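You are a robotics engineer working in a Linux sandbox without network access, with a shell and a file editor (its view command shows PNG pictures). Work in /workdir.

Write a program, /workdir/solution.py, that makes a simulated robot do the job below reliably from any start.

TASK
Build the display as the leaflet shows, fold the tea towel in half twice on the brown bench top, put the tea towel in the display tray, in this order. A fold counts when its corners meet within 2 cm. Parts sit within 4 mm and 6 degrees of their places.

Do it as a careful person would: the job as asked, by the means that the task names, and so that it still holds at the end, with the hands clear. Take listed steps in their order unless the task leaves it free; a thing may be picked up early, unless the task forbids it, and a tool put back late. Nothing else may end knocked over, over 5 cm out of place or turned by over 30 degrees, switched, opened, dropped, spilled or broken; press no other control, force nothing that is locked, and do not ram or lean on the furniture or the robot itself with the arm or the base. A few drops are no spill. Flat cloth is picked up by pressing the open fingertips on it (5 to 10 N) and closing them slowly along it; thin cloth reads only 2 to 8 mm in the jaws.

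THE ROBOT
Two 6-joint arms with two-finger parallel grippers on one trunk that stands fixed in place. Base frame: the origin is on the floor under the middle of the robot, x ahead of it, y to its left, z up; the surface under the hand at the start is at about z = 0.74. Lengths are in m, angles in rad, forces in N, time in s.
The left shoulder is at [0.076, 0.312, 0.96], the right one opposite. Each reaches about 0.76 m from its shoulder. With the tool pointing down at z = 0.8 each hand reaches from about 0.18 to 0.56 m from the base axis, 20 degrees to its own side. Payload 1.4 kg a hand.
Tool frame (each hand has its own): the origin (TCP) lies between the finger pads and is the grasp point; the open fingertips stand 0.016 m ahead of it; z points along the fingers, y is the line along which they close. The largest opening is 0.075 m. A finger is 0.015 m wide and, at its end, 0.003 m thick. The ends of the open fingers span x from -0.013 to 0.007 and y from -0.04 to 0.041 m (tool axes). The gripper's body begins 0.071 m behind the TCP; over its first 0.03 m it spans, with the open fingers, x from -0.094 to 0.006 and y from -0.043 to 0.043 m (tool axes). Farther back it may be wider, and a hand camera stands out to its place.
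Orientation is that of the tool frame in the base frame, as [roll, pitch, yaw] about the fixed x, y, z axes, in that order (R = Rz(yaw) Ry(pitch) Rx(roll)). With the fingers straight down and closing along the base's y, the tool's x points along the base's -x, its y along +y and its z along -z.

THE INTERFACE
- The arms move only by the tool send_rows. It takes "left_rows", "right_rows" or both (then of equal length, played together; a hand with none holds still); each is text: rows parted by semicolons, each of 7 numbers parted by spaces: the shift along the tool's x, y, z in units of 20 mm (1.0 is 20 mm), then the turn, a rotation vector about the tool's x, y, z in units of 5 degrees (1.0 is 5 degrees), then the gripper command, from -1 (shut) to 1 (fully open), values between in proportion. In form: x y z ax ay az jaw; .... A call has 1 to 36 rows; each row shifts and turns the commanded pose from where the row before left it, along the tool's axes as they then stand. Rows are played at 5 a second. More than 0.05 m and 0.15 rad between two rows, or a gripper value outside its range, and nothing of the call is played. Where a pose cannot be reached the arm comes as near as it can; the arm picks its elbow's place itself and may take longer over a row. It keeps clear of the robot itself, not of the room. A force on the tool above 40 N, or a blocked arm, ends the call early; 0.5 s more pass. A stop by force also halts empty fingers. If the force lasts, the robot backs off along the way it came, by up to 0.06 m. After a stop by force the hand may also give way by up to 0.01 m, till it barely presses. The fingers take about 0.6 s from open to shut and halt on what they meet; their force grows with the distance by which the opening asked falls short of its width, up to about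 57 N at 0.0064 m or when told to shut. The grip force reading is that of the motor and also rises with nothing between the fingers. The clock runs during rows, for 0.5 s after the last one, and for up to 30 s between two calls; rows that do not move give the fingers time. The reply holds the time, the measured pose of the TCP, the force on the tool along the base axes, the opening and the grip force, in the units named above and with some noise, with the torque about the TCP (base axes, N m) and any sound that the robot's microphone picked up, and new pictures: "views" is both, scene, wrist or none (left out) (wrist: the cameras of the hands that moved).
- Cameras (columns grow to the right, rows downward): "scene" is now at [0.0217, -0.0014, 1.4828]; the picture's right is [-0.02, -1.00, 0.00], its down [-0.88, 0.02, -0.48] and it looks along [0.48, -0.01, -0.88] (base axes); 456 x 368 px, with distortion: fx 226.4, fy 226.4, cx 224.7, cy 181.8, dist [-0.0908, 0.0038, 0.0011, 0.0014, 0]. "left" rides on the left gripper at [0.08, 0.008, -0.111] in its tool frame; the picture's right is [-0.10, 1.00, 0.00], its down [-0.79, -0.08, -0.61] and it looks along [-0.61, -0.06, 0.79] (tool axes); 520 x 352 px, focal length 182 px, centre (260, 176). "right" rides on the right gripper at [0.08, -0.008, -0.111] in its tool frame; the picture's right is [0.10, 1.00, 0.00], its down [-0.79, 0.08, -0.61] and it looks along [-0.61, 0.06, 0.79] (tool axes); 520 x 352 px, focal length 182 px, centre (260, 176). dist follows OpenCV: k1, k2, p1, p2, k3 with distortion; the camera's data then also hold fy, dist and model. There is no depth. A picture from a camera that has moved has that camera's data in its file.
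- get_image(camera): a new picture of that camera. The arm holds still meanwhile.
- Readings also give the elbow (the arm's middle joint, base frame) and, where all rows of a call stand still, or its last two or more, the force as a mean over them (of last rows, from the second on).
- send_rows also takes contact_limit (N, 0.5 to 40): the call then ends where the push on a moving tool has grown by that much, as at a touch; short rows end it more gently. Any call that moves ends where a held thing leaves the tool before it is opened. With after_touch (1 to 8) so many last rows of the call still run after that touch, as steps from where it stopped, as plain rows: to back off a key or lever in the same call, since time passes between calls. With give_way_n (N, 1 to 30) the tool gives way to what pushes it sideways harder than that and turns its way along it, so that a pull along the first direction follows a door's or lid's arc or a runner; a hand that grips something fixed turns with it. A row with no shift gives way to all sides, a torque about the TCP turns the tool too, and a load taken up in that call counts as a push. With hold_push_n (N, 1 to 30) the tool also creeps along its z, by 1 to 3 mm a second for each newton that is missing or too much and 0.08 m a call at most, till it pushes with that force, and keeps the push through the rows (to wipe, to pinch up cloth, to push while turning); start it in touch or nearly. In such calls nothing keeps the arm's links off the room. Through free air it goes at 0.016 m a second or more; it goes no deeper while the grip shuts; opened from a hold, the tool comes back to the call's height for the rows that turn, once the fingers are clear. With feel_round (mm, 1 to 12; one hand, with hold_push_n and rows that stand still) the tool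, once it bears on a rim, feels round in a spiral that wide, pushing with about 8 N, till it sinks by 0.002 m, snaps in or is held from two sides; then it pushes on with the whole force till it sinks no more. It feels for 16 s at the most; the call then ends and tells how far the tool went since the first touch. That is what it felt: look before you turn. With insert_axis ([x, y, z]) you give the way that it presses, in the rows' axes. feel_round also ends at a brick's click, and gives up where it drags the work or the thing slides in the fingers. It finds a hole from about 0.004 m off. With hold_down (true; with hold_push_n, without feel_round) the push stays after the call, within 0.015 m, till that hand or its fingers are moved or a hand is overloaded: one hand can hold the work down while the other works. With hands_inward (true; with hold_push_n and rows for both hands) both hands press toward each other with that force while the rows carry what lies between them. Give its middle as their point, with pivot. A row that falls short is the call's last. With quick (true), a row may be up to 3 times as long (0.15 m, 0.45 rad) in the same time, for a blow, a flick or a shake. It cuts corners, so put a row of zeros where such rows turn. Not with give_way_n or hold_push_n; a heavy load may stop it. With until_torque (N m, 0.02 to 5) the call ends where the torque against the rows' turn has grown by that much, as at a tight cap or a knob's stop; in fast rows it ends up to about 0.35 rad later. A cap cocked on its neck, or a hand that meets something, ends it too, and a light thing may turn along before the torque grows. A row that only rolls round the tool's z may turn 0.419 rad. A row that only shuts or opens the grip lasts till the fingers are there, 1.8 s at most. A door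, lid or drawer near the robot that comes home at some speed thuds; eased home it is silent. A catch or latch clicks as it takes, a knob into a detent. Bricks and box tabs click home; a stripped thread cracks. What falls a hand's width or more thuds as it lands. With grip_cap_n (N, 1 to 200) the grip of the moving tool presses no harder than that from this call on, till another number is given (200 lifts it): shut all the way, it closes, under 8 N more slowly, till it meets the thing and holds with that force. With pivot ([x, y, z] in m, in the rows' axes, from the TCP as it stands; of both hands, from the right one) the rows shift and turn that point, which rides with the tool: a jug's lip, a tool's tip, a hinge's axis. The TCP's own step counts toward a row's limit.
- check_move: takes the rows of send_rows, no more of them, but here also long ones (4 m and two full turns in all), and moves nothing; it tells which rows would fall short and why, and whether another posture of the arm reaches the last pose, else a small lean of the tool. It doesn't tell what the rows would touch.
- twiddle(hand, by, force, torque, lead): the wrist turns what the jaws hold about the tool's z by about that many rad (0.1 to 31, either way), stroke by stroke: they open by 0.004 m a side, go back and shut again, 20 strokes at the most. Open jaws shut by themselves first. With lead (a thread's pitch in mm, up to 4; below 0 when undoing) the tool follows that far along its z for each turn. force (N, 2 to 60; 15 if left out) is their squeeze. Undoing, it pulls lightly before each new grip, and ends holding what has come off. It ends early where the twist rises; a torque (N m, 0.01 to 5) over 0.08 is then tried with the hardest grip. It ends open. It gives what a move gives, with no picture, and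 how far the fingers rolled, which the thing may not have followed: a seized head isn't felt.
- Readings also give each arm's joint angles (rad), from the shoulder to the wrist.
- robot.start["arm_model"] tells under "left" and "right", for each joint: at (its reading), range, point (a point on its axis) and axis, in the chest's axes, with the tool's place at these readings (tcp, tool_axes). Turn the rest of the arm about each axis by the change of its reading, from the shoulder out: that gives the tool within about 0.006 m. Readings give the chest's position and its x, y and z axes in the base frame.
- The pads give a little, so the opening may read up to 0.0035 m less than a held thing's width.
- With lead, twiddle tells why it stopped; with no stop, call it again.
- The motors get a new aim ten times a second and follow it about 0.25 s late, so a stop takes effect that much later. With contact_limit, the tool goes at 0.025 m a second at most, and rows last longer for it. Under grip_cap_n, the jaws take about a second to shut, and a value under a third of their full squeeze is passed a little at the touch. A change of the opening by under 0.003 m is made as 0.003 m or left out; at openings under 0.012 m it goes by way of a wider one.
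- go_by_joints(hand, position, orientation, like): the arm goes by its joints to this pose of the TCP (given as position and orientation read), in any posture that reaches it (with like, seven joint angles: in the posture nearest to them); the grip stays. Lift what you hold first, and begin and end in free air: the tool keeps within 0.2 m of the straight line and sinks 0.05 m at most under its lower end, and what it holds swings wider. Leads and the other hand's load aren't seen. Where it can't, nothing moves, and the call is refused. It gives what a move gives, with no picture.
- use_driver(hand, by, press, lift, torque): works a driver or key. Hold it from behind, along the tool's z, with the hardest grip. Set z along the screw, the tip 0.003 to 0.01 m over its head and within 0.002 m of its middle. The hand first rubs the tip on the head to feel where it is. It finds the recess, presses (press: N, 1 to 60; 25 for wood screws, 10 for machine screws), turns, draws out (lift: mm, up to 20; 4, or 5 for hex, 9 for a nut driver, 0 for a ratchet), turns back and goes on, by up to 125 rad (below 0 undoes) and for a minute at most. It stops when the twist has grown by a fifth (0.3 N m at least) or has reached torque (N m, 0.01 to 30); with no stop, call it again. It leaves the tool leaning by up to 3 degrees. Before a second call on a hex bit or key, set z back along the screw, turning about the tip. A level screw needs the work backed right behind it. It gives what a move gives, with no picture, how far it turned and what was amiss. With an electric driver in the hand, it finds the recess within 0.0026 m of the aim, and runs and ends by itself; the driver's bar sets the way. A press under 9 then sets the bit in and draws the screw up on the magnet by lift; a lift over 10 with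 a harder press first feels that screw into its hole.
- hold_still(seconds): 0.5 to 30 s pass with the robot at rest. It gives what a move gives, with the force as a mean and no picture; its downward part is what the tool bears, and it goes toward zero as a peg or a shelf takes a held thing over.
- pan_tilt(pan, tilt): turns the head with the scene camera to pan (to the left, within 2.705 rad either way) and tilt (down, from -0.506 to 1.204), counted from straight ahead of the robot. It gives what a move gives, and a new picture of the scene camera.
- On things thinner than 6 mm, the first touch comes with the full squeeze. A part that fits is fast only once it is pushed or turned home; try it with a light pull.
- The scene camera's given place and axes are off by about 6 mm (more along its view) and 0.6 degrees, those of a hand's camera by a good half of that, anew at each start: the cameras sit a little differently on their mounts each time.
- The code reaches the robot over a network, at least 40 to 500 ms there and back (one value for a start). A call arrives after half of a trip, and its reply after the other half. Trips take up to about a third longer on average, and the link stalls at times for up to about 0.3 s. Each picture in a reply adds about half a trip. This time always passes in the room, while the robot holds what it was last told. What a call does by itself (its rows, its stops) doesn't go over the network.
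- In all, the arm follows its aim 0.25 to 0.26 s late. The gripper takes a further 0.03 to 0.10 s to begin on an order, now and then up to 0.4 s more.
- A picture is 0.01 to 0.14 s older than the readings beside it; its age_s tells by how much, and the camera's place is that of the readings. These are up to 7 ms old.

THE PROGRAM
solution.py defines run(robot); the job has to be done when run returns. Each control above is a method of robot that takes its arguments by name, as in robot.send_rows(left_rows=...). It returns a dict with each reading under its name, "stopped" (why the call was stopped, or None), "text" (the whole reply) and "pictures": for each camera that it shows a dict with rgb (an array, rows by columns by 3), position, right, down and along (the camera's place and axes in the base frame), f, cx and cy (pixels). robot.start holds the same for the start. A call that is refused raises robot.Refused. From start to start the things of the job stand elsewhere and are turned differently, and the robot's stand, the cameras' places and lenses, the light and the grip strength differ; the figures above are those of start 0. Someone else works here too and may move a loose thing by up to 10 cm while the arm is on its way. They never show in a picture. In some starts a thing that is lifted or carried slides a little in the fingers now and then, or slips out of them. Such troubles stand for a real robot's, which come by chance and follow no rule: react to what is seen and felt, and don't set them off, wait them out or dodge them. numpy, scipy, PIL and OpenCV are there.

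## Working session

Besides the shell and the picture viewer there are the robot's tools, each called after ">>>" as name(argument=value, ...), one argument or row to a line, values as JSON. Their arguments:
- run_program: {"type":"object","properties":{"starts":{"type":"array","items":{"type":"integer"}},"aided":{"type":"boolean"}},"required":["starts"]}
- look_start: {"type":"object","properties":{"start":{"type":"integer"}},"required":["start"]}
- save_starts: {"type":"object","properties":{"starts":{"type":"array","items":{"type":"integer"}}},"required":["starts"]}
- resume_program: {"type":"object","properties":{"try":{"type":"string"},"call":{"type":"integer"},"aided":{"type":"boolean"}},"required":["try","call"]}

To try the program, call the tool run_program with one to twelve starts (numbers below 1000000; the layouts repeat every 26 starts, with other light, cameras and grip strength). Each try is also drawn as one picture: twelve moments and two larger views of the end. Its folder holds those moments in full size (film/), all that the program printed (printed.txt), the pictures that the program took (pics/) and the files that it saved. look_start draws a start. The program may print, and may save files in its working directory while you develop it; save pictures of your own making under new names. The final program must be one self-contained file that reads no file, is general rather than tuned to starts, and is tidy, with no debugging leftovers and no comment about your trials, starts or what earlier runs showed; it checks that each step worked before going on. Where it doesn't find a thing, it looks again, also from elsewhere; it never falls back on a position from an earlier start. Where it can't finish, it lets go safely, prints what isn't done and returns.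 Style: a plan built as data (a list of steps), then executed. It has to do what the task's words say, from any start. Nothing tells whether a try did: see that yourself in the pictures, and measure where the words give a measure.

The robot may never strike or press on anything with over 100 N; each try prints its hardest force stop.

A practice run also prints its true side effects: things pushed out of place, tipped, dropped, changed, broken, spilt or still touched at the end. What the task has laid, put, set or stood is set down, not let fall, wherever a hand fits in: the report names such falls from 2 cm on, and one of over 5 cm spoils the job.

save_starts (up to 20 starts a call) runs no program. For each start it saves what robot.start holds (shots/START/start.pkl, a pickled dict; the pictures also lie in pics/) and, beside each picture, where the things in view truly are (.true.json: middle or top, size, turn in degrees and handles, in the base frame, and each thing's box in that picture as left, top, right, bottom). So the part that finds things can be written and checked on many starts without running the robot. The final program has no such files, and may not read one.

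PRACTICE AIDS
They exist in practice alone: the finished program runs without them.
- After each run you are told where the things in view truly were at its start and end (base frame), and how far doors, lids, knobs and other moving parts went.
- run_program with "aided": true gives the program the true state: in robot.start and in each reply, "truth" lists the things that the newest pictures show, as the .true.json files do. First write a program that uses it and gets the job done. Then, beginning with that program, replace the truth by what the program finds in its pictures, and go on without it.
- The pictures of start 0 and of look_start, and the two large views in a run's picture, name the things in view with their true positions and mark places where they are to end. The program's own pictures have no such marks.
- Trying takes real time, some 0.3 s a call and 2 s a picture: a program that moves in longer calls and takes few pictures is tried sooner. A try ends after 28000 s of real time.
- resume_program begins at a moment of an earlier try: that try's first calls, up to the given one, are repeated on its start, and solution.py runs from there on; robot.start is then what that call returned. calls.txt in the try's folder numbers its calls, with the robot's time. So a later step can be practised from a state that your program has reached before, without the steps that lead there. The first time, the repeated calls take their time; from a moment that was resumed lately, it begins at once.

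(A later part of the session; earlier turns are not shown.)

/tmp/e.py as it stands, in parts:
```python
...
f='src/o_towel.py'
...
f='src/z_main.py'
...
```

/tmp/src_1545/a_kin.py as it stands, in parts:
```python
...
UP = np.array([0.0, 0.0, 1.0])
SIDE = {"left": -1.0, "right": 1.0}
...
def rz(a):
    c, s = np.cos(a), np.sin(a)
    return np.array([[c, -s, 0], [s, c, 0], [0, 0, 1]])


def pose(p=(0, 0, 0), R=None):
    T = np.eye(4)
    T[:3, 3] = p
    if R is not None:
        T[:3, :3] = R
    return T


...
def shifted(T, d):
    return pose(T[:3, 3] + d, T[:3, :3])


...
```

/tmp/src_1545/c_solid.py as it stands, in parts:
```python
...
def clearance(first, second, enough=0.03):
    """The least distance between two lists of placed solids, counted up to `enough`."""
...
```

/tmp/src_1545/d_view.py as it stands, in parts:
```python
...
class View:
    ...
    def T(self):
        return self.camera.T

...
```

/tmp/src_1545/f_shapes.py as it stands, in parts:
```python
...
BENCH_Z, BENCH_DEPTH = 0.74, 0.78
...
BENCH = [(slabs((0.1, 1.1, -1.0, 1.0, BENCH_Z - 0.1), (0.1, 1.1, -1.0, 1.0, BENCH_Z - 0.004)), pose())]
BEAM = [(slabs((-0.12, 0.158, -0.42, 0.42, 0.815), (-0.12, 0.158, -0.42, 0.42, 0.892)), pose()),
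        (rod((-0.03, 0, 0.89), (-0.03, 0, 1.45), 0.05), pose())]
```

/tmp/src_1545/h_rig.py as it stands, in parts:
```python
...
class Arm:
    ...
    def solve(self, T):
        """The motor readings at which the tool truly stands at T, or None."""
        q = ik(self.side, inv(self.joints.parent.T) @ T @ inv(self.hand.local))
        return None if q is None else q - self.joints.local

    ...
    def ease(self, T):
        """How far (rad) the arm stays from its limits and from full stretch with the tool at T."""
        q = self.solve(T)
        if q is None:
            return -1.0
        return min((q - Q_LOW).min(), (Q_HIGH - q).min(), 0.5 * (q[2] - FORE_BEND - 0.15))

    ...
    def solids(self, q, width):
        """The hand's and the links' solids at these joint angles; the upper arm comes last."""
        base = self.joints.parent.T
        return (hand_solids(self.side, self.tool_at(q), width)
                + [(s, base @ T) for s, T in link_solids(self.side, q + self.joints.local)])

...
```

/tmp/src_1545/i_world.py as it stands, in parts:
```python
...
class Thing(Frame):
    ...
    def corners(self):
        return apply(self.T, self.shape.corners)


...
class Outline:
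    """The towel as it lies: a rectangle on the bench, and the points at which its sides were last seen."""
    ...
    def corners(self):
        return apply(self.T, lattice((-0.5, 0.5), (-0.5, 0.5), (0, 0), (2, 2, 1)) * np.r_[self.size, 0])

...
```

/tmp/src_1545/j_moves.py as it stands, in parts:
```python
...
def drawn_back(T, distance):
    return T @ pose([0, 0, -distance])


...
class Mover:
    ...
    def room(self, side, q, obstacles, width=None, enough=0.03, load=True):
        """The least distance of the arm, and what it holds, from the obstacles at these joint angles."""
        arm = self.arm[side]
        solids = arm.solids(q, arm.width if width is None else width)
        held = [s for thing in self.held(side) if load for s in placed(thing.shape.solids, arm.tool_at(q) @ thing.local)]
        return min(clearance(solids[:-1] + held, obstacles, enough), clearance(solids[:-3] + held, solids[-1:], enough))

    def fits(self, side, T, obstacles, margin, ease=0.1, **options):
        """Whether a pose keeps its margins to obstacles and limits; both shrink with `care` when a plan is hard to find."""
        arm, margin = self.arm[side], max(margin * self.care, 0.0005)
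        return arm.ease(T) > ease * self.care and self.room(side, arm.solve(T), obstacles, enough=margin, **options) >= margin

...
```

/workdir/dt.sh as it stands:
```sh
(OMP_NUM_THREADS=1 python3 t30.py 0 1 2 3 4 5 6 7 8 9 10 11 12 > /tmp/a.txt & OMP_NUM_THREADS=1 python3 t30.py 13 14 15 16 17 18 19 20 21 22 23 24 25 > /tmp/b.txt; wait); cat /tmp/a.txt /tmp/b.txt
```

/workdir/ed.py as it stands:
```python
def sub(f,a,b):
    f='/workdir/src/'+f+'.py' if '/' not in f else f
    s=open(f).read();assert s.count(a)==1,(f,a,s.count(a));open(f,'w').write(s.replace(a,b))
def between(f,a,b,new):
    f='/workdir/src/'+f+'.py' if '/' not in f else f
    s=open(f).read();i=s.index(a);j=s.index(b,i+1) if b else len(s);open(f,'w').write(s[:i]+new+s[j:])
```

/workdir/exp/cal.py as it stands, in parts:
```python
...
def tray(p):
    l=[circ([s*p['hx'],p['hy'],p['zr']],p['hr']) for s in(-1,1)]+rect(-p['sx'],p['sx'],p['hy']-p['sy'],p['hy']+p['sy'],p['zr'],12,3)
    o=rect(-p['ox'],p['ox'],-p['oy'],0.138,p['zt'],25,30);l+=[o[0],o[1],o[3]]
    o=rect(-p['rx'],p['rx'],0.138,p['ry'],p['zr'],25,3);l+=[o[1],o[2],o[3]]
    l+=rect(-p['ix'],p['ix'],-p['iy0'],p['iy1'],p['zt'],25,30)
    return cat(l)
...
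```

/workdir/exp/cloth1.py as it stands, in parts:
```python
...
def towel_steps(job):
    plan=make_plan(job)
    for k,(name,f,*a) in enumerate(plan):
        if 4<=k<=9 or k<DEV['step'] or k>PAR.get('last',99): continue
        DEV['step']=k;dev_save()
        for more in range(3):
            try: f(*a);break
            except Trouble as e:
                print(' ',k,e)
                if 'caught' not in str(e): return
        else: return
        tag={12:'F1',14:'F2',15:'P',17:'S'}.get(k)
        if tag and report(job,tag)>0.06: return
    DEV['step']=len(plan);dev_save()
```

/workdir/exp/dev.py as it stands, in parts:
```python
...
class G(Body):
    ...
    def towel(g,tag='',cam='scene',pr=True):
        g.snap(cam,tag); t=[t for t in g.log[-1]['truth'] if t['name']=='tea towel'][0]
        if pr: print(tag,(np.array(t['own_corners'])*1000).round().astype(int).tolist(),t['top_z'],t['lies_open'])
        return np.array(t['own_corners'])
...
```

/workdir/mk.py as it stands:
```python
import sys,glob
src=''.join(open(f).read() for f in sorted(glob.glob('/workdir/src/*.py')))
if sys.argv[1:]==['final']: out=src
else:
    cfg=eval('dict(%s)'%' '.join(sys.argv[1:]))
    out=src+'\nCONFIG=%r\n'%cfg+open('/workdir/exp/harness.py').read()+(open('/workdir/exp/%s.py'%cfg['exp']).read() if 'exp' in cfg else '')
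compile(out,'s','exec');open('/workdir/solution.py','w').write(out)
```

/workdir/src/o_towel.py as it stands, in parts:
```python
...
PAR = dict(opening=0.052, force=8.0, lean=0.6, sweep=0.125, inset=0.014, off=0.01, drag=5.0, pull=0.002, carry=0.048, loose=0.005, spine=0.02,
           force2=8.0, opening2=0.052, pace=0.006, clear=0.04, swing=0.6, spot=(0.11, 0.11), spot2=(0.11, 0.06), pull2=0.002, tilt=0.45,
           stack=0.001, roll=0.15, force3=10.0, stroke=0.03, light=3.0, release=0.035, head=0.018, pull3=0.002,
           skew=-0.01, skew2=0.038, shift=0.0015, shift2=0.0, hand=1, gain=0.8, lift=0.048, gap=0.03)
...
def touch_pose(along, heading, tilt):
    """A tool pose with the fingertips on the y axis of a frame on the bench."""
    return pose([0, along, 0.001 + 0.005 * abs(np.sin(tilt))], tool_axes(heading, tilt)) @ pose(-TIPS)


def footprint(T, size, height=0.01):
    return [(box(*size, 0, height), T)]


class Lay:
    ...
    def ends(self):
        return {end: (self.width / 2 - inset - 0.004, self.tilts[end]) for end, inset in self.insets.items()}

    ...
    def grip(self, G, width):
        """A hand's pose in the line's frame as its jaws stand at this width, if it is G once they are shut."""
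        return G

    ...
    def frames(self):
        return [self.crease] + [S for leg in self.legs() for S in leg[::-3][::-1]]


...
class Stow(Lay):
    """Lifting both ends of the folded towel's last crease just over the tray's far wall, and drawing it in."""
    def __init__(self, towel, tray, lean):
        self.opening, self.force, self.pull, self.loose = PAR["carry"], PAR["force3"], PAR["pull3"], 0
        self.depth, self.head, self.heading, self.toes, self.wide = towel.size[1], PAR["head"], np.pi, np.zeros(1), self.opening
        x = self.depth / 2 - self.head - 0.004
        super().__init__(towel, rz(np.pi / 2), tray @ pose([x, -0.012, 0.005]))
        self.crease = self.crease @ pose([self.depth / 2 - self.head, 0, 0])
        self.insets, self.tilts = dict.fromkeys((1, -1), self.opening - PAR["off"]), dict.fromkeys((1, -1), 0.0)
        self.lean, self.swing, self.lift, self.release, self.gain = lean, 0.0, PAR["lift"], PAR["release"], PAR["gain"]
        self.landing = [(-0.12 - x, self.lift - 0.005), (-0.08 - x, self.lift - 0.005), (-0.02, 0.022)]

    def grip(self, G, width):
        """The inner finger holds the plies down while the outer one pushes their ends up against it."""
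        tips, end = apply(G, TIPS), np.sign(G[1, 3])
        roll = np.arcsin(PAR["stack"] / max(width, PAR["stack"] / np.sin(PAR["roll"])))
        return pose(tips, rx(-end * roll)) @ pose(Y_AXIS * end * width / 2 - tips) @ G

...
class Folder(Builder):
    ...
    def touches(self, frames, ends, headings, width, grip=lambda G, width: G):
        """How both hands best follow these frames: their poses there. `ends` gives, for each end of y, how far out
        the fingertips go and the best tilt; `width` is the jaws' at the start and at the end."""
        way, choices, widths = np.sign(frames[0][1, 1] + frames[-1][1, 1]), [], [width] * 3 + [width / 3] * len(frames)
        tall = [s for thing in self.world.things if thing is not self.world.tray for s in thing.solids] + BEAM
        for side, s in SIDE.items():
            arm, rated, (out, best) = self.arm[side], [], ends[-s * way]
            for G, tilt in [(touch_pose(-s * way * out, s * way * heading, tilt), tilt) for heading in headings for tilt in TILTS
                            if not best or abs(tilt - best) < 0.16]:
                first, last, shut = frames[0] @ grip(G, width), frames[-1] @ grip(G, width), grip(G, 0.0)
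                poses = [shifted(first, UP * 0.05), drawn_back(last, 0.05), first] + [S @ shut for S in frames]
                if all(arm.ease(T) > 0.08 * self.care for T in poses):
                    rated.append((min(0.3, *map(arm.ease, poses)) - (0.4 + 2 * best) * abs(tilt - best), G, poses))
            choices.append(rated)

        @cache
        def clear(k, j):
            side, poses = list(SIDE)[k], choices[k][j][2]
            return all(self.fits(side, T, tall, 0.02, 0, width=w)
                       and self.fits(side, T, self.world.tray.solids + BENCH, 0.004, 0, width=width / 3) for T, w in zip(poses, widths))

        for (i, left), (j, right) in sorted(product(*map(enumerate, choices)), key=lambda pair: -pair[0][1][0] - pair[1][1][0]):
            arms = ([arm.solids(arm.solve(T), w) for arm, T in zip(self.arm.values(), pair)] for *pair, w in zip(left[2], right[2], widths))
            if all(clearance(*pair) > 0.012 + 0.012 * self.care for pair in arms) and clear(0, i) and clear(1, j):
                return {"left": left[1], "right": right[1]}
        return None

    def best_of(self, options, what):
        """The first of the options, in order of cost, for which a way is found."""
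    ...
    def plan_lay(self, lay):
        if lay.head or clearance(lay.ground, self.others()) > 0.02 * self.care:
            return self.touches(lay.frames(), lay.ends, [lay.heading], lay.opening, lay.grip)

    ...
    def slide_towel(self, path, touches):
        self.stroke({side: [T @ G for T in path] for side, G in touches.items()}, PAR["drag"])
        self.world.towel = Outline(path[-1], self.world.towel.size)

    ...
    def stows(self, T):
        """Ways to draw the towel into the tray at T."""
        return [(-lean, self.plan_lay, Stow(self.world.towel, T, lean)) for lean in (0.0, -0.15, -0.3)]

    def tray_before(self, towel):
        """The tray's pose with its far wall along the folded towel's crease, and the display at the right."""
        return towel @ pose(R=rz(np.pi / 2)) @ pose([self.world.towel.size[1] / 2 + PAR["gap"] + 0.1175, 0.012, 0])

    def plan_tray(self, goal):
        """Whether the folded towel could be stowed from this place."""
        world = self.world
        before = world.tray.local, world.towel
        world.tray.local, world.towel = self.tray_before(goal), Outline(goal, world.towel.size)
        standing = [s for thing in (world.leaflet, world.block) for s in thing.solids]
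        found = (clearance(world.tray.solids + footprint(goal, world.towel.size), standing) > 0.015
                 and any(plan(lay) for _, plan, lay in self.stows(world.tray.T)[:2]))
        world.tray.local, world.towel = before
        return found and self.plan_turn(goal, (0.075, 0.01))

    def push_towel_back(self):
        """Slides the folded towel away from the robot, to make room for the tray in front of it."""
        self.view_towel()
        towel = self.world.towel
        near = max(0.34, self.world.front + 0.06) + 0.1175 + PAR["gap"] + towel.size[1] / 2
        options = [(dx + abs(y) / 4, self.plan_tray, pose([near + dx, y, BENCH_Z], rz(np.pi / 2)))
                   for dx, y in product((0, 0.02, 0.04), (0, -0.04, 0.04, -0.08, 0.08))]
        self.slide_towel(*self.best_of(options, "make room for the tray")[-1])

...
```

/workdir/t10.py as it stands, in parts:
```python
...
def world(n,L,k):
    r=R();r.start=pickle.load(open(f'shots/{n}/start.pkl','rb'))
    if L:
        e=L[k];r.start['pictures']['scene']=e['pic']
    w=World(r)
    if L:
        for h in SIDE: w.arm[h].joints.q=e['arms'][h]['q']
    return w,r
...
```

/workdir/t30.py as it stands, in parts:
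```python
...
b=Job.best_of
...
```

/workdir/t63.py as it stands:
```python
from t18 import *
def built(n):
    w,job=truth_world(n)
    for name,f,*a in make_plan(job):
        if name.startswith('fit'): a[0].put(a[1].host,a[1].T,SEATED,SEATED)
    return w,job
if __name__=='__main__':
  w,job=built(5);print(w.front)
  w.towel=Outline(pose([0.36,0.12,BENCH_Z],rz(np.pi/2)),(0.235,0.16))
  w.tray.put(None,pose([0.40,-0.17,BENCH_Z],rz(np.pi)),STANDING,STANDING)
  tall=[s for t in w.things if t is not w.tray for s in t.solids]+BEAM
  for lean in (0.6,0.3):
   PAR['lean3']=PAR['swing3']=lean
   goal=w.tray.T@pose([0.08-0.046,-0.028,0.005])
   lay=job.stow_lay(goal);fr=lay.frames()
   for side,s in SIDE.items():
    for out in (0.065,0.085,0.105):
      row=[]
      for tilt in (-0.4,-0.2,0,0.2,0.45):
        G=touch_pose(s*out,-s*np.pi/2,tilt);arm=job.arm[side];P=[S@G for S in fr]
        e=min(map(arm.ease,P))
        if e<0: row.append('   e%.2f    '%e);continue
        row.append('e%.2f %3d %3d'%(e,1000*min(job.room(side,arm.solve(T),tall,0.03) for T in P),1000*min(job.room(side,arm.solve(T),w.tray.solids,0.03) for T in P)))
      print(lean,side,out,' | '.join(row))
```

```bash
cd /workdir && cat > t70.py <<'E'
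from t63 import *
w,job=built(0)
job.care=1.0
tall=lambda:[s for t in w.things if t is not w.tray for s in t.solids]
for xt,y,lean in ((0.34,0,-0.15),(0.34,0,-0.3),(0.36,0,-0.15),(0.34,-0.04,-0.3)):
    goal=pose([xt+.1175+.03+.079,y,BENCH_Z],rz(np.pi/2));w.towel=Outline(goal,(0.232,0.158));w.tray.local=job.tray_before(goal)
    L=Stow(w.towel,w.tray.T,lean);F=L.frames();print(xt,y,lean,bool(job.plan_lay(L)));ok={};W=[.048]*3+[.016]*len(F)
    for side,s in SIDE.items():
        arm=job.arm[side];out=L.ends[s][0];txt='';ok[side]={}
        for tilt in (0,0.15,0.3):
            G=touch_pose(s*out,np.pi,tilt);g=L.grip(G,.048);P=[shifted(F[0]@g,UP*.05),drawn_back(F[-1]@g,.05),F[0]@g]+[S@L.grip(G,0) for S in F]
            e=[arm.ease(T) for T in P]
            if min(e)<0: txt+=' %.2f:x%d'%(tilt,np.argmin(e));continue
            def r(o,f=1): v=[job.room(side,arm.solve(T),o,min(wd,f))*1000 for T,wd in zip(P,W)];return '%.0f(%d)'%(min(v),np.argmin(v))
            txt+=' %.2f:e%.2f(%d) d%s b%s t%s'%(tilt,min(e),np.argmin(e),r(tall()),r(BEAM),r(w.tray.solids+BENCH,.016))
            ok[side][tilt]=[arm.solids(arm.solve(T),wd) for T,wd in zip(P,W)]
        print(' ',side,txt)
    for a,A in ok['right'].items():
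        print('   r',a,*['%.2f:%.0f(%d)'%(b,1000*min(v),np.argmin(v)) for b,B in ok['left'].items() for v in [[clearance(x,y) for x,y in zip(A,B)]]])
E
python3 t70.py
```

```text
0.34 0 -0.15 False
  left  0.00:x0 0.15:e0.30(0) d30(0) b16(14) t4(3) 0.30:e0.46(0) d30(0) b1(14) t4(3)
  right  0.00:x0 0.15:e0.30(0) d3(1) b16(14) t4(3) 0.30:e0.46(0) d3(1) b1(14) t4(3)
   r 0.15 0.15:24(13) 0.30:28(13)
   r 0.3 0.15:28(13) 0.30:17(13)
0.34 0 -0.3 False
  left  0.00:x0 0.15:e0.30(0) d30(0) b19(14) t4(3) 0.30:e0.46(0) d30(0) b5(13) t4(3)
  right  0.00:x0 0.15:e0.30(0) d3(1) b19(14) t4(3) 0.30:e0.46(0) d3(1) b5(13) t4(3)
   r 0.15 0.15:24(13) 0.30:28(13)
   r 0.3 0.15:28(13) 0.30:17(13)
0.36 0 -0.15 False
  left  0.00:x0 0.15:e0.19(0) d30(0) b30(0) t4(3) 0.30:e0.38(0) d30(0) b21(14) t4(3)
  right  0.00:x0 0.15:e0.19(0) d3(1) b30(0) t4(3) 0.30:e0.38(0) d3(1) b21(14) t4(3)
   r 0.15 0.15:28(13) 0.30:29(13)
   r 0.3 0.15:29(13) 0.30:21(13)
0.34 -0.04 -0.3 False
  left  0.00:x0 0.15:e0.20(0) d30(0) b18(13) t4(3) 0.30:e0.38(0) d30(0) b5(13) t4(3)
  right  0.00:e0.16(0) d3(1) b30(0) t4(3) 0.15:e0.37(0) d3(1) b18(13) t4(3) 0.30:e0.51(0) d3(1) b5(13) t4(3)
   r 0 0.15:30(0) 0.30:30(0)
   r 0.15 0.15:27(13) 0.30:30(0)
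   r 0.3 0.15:22(13) 0.30:24(13)
```

```bash
cd /workdir && python3 - <<'E'
from ed import *
f='o_towel'
sub(f,"frames[-1] @ grip(G, width), grip(G, 0.0)","frames[-1] @ grip(G, width / 2), grip(G, 0.0)")
sub(f,"self.fits(side, T, tall, 0.02, 0, width=w)","self.fits(side, T, tall, 0.016, 0, width=w)")
sub(f,"release=0.035,","release=0.024,")
sub(f,"[x, -0.012, 0.005]","[x, -0.015, 0.005]")
sub(f,"0.1175, 0.012, 0])","0.1175, 0.015, 0])")
sub(f,"near = max(0.34, self","near = max(0.35, self")
sub(f,"for lean in (0.0, -0.15, -0.3)]","for lean in (-0.15, -0.3)]")
sub(f,"self.stows(world.tray.T)[:2]","self.stows(world.tray.T)")
sub(f,"product((0, 0.02, 0.04), (0, -0.04","product((0, 0.015, 0.03), (0, -0.04")
E
time sh dt.sh | cut -d'|' -f1,7- 
```

```text
0 | l26 r33[0.58 0.  ] 90 oh-9/-26 j12! | d(0.4) d(0.4) | [0.29 0.  ] 0 l9 r17 L-0.1 s0! 27s
1 | l26 r26[0.58 0.  ] 90 oh-3/-21 j12! | d(0.4) d(0.4) | [0.29 0.  ] 0 l17 r9 L-0.1 s0! 21s
2 | l26 r33[0.58 0.  ] 90 oh-9/-26 j12! | d(0.4) d(0.4) | [ 0.29 -0.  ] -0 l17 r9 L-0.1 s0! 14s
3 | FAIL Trouble('no way to make room for the tray')best_of < best < push_towel_back < dry 20s
4 | l26 r33[0.58 0.  ] 90 oh-9/-26 j12! | d(0.4) d(0.4) | [0.29 0.  ] 0 l9 r17 L-0.1 s0! 20s
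5 | l26 r26[0.58 0.  ] 90 oh-9/-26 j12! | d(0.4) d(0.4) | [0.29 0.  ] -0 l17 r9 L-0.1 s0! 13s
6 | FAIL Trouble('no way to make room for the tray')best_of < best < push_towel_back < dry 57s
7 | l33 r26[ 0.58 -0.04] 90 oh-9/-26 j11! | d(0.4) d(0.4) | [ 0.29 -0.04] 0 l17 r9 L-0.1 s0! 18s
8 | FAIL Trouble('no way to make room for the tray')best_of < best < push_towel_back < dry 10s
9 | l26 r33[0.58 0.  ] 90 oh-19/-36 j12! | d(0.4) d(0.4) | [0.29 0.  ] 0 l17 r9 L-0.1 s0! 13s
10 | l26 r33[0.58 0.  ] 90 oh-14/-31 j12! | d(0.4) d(0.4) | [0.29 0.  ] 0 l9 r17 L-0.1 s0! 13s
11 | l26 r33[0.58 0.  ] 90 oh-14/-31 j12! | d(0.4) d(0.4) | [0.29 0.  ] 0 l9 r17 L-0.1 s0! 20s
12 | l26 r33[0.58 0.  ] 90 oh-14/-31 j12! | d(0.4) d(0.4) | [0.29 0.  ] 0 l9 r17 L-0.1 s0! 12s
13 | l26 r33[0.58 0.  ] 90 oh-14/-31 j12! | d(0.4) d(0.4) | [0.29 0.  ] 0 l9 r17 L-0.1 s0! 17s
14 | l26 r26[0.58 0.  ] 90 oh-9/-26 j12! | d(0.4) d(0.4) | [0.29 0.  ] -0 l17 r9 L-0.1 s0! 17s
15 | l26 r33[0.58 0.  ] 90 oh-14/-31 j12! | d(0.4) d(0.4) | [0.29 0.  ] 0 l9 r17 L-0.1 s0! 22s
16 | l26 r33[0.58 0.  ] 90 oh-14/-31 j12! | d(0.4) d(0.4) | [0.29 0.  ] 0 l9 r17 L-0.1 s0! 20s
17 | l26 r26[0.58 0.  ] 90 oh-9/-26 j12! | d(0.4) d(0.4) | [0.29 0.  ] 0 l17 r9 L-0.1 s0! 23s
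18 | l26 r33[0.58 0.  ] 90 oh-9/-26 j12! | d(0.4) d(0.4) | [ 0.29 -0.  ] -0 l17 r9 L-0.1 s0! 16s
19 | l26 r33[0.58 0.  ] 90 oh-9/-26 j12! | d(0.4) d(0.4) | [0.29 0.  ] 0 l9 r17 L-0.1 s0! 24s
20 | l26 r33[0.58 0.  ] 90 oh-9/-26 j12! | d(0.4) d(0.4) | [0.29 0.  ] 0 l17 r9 L-0.1 s0! 20s
21 | l26 r33[0.58 0.  ] 90 oh-14/-31 j12! | d(0.4) d(0.4) | [0.29 0.  ] 0 l9 r17 L-0.1 s0! 18s
22 | FAIL Trouble('no way to make room for the tray')best_of < best < push_towel_back < dry 13s
23 | l26 r26[0.58 0.  ] 90 oh-9/-26 j12! | d(0.4) d(0.4) | [0.29 0.  ] -0 l17 r9 L-0.1 s0! 21s
24 | l26 r26[0.58 0.  ] 90 oh-14/-31 j12! | d(0.4) d(0.4) | [0.29 0.  ] 0 l17 r9 L-0.1 s0! 17s
25 | l33 r26[0.58 0.  ] 90 oh-3/-21 j12! | d(0.4) d(0.4) | [0.29 0.  ] 0 l17 r9 L-0.1 s0! 15s
real	4m18.553s
user	8m15.714s
sys	0m0.171s
```

```bash
cd /workdir && cat > t70.py <<'E'
from t63 import *
for n in (3,6,8,22,9,21,16):
    w,job=built(n);print(n,w.front,'leaflet',w.leaflet.corners[:4,:2].round(2).tolist(),'block',w.block.T[:2,3].round(2))
E
python3 t70.py
```

```text
3 0.18999999999999995 leaflet [[0.78, -0.22], [0.59, -0.2], [0.82, 0.2], [0.63, 0.22]] block [0.6  0.38]
6 0.18999999999999995 leaflet [[0.63, 0.13], [0.82, 0.15], [0.66, -0.29], [0.86, -0.27]] block [0.47 0.3 ]
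8 0.18999999999999995 leaflet [[0.63, 0.21], [0.82, 0.25], [0.71, -0.2], [0.9, -0.16]] block [0.52 0.41]
22 0.18999999999999995 leaflet [[0.63, 0.21], [0.82, 0.19], [0.6, -0.21], [0.79, -0.22]] block [0.49 0.33]
9 0.14 leaflet [[0.7, 0.27], [0.89, 0.27], [0.7, -0.15], [0.9, -0.15]] block [0.45 0.46]
21 0.18999999999999995 leaflet [[0.81, -0.37], [0.63, -0.32], [0.92, 0.04], [0.73, 0.08]] block [0.46 0.29]
16 0.18999999999999995 leaflet [[0.94, -0.22], [0.74, -0.23], [0.9, 0.2], [0.71, 0.19]] block [0.5  0.41]
```

```bash
cd /workdir && python3 - <<'E'
from ed import *
f='o_towel'
sub(f,"self.world.tray.solids + BENCH, 0.004, 0, width=width / 3)","self.world.tray.solids + BENCH, 0.003, 0, width=width / 3)")
sub(f,"for lean in (-0.15, -0.3)]","for lean in (-0.15, -0.33, -0.5)]")
sub(f,"= lean, 0.0, PAR[\"lift\"]","= lean, lean * 0.7, PAR[\"lift\"]")
between(f,"        near = max(0.35, self.world.front","        self.slide_towel(*self.best_of(options, \"make room",'''        front, behind = self.world.front, 0.1175 + PAR["gap"] + towel.size[1] / 2
        options = [(abs(x - max(0.33, front + 0.11)) + abs(y) / 2, self.plan_tray, pose([x + behind, y, BENCH_Z], rz(np.pi / 2)))
                   for x, y in product(np.arange(0.26, 0.38, 0.015), (0, -0.04, 0.04)) if x > front + 0.05]
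''')
sub(f,"footprint(goal, world.towel.size), standing) > 0.015","footprint(goal, world.towel.size), standing) > 0.015 * self.care")
E
cat > dt2.sh <<'E'
(OMP_NUM_THREADS=1 python3 t30.py $1 > /tmp/a.txt & OMP_NUM_THREADS=1 python3 t30.py $2 > /tmp/b.txt; wait); cat /tmp/a.txt /tmp/b.txt
E
time sh dt2.sh "0 3 8 9 21" "1 6 22" | cut -d'|' -f1,7- 
```

```text
0 | l26 r33[0.58 0.  ] 90 oh-9/-26 j12! | d(0.4) d(0.4) | [0.29 0.  ] 0 l9 r17 L-0.1 s0! 32s
3 | FAIL Trouble('no way to make room for the tray')best_of < best < push_towel_back < dry 36s
8 | l26 r26[ 0.56 -0.04] 90 oh-14/-29 j11! | d(0.4) d(0.4) | [ 0.28 -0.04] 0 l9 r9 L-0.1 s0! 28s
9 | l17 r26[0.55 0.  ] 90 oh-19/-33 j11! | d(0.4) d(0.4) | [0.26 0.  ] 0 l9 r9 L-0.3 s0! 31s
21 | l26 r33[0.58 0.  ] 90 oh-14/-31 j12! | d(0.4) d(0.4) | [0.29 0.  ] 0 l9 r17 L-0.1 s0! 31s
1 | l26 r33[0.59 0.  ] 90 oh-3/-22 j11! | d(0.4) d(0.4) | [0.31 0.  ] 0 l33 r26 L-0.3 s0! 7s
6 | l17 r26[0.53 0.04] 90 oh-14/-26 j12! | d(0.4) d(0.4) | [0.25 0.04] -0 l9 r9 L-0.3 s0! 84s
22 | l17 r0[ 0.5  -0.04] 90 oh-14/-23 j11! | d(0.4) d(0.4) | [ 0.22 -0.04] 0 l9 r9 L-0.5 s0! 34s
real	2m37.460s
user	4m39.803s
sys	0m0.181s
```

```bash
cd /workdir && python3 - <<'E'
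from ed import *
f='o_towel'
sub(f,"0.012 + 0.012 * self.care","0.012 + 0.008 * self.care")
sub('/workdir/exp/cloth1.py',"        tag={12:'F1'","        if k==11: print(' front %.3f'%job.world.front,end='')\n        tag={12:'F1'")
E
python3 mk.py "exp='cloth1',verbose=0,par=[dict(watch=(2,),tags=('down','shut',1,3,4,5,'open'))]"; cat exp/harness.py | head -90
```

```text
# ---- development harness ----
import pickle,os,re,glob,traceback
np.set_printoptions(precision=3, suppress=True, linewidth=190)
NAME={'tray':'display tray','post block':'post block','sign':'dark green sign','label':'cream label block','hoop':'little woven hoop','first post':'sign post','second post':'sign post'}
class Spy:
    def __init__(s,robot,n): s.robot,s.n,s.start,s.Refused,s.pending,s.truth,s.t,s.log=robot,n,robot.start,robot.Refused,None,None,0,[]
    def flush(s):
        if s.pending:
            v,n,cam=s.pending;s.pending=None;w=DEV['job'].world
            s.log.append(dict(n=n,cam=cam,rgb=v.rgb.astype(np.uint8),T=v.T,f=v.f,centre=v.centre,dist=v.dist,truth=s.truth,notes=DEV['notes'],towel=w.towel and w.towel.corners,
                things={t.name:t.T for t in w.things if t.known},tools={h:(a.tool,a.width) for h,a in w.arm.items()},extra=DEV.pop('extra',None)))
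            DEV['notes']=[]
    def __getattr__(s,name):
        def call(**k):
            s.flush();r=getattr(s.robot,name)(**k);s.n+=1;s.t=r.get('time_s',s.t);s.truth=r.get('truth',s.truth)
            if r.get('stopped'): print(' [%d %s]'%(s.n,'left' if 'held' in str(r['stopped']) else re.sub(r'stopped in |the force on the tool passed its limit at |\(the readings.*','',str(r['stopped']))[:60]),end='')
            open('texts.txt','a').write('%d %s %s\n'%(s.n,name,' | '.join(l for l in r.get('text','').split('\n') if not re.match(r'(left|right)_(pos|ori|ft|joint|elbow|finger)|chest|head',l))))
            return r
        return call
DEV=dict(notes=[])
def dev_names():
    out={k:v for k,v in globals().items() if isinstance(v,(type,Shape))}
    out['spy']=DEV['spy'];return out
def dev_save():
    names={id(v):k for k,v in dev_names().items()}
    class P(pickle.Pickler):
        def persistent_id(s,o): return names.get(id(o))
    with open('state_%d.pkl'%DEV['spy'].n,'wb') as f: P(f).dump((DEV['job'],DEV['step']))
def dev_load(path):
    names=dev_names()
    class U(pickle.Unpickler):
        def persistent_load(s,k): return names[k]
    return U(open(path,'rb')).load()
def dev_wrap(cls,name,before=None,after=None):
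    f=getattr(cls,name)
    def g(*a,**k):
        if before: before(*a)
        r=f(*a,**k)
        if after: after(r,*a)
        return r
    setattr(cls,name,g)
def dev_err(thing):
    c=[t for t in DEV['spy'].truth or [] if t['name']==NAME.get(thing.name) and 'centre' in t]
    if not c: return ''
    t=min(c,key=lambda t:np.linalg.norm(thing.middle-t['centre']))
    return '%s yaw %.0f tilt %.0f/%s'%(((thing.middle-t['centre'])*1000).round().astype(int),(np.degrees(heading_of(thing.T[:3,0]))-t['yaw']+90)%180-90,np.degrees(np.arccos(min(1,thing.T[2,2]))),t.get('tilt'))
def _pic(v,w,*a): DEV['spy'].pending=(v,DEV['spy'].n,a[0] if isinstance(a[0],str) else 'scene')
dev_wrap(World,'picture',after=_pic);dev_wrap(World,'turn_head',after=_pic)
def _match(r,m,*a): DEV.setdefault('m',[]).append('q%.2f s%.2f n%d'%(m.quality,m.score,m.count))
dev_wrap(Match,'__init__',after=_match)
def _see(r,w,v,t):
    if r is not None: DEV['notes'].append('%s %s %s u%.0f %s'%(t.name,r,'|'.join(DEV.get('m',[])[-2:]),getattr(w.belief,'surprise',0),dev_err(t)))
    DEV['m']=[]
dev_wrap(World,'see',after=_see)
def _trace(r,w,*a): DEV['extra']=[w.towel.corners]+list(w.towel.seen)
dev_wrap(World,'trace_towel',after=_trace)
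def _reach(r,e,T):
    if not DEV.setdefault('at',[]) or np.abs(DEV['at'][-1]-r).max()>1e-6: DEV['at'].append(r)
dev_wrap(Entry,'reached',after=_reach)
def _slide(r,*a):
    if CONFIG.get('verbose',1) or not r: print('  ',DEV['spy'].n,r,' '.join('%.0f,%.0f,%.1f'%tuple(o) for o in DEV['at']))
    DEV['at']=[]
dev_wrap(Job,'slide_in',after=_slide)
def _learn(a):
    d=np.degrees(a.aim-a.q)
    if np.abs(d).max()>3.5 and DEV.get('said',0)<2: print(' [%d %s lead %d]'%(DEV['spy'].n,a.side,np.abs(d).max()),end='');DEV['said']=DEV.get('said',0)+1
dev_wrap(Arm,'learn',before=_learn)
def _act(name):
    def f(job,*a):
        if CONFIG.get('verbose',1): print(' %d %.0fs %s'%(DEV['spy'].n,DEV['spy'].t,name),*[x if isinstance(x,str) else x.name for x in a if isinstance(x,(str,Thing))])
        dev_save()
    return f
for _n in CONFIG.get('acts','pick set_down hand_over insert drag_tray').split(): dev_wrap(Job,_n,before=_act(_n))
def run(robot):
    res=CONFIG.get('resume');spy=DEV['spy']=Spy(robot,0);t0=time.time()
    if res and robot.start['time_s']>0:
        start=re.findall(r'start(\d+)',os.getcwd())[0];c=[]
        for d in [d for r in res.split() for d in glob.glob('/workdir/runs/%s*_start%s'%(r,start))]:
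            at={int(l.split()[0]):float(l.split()[1]) for l in open(d+'/calls.txt') if l[0].isdigit()}
            c+=[(abs(at.get(n,1e9)-robot.start['time_s']),n,f) for f in glob.glob(d+'/state_*.pkl') for n in [int(f.split('_')[-1][:-4])]]
        _,spy.n,f=min(c);job,first=dev_load(f);print('from',f[14:],'%.1f'%_)
    else: job,first=Job(World(spy)),0
    DEV['job']=job;first=CONFIG.get('first',first)
    try:
        if 'experiment' in globals(): DEV['step']=first;return experiment(job)
        plan=make_plan(job)
        for k,step_ in list(enumerate(plan))[first:CONFIG.get('last',99)+1]:
            if k in CONFIG.get('skip',()): continue
```

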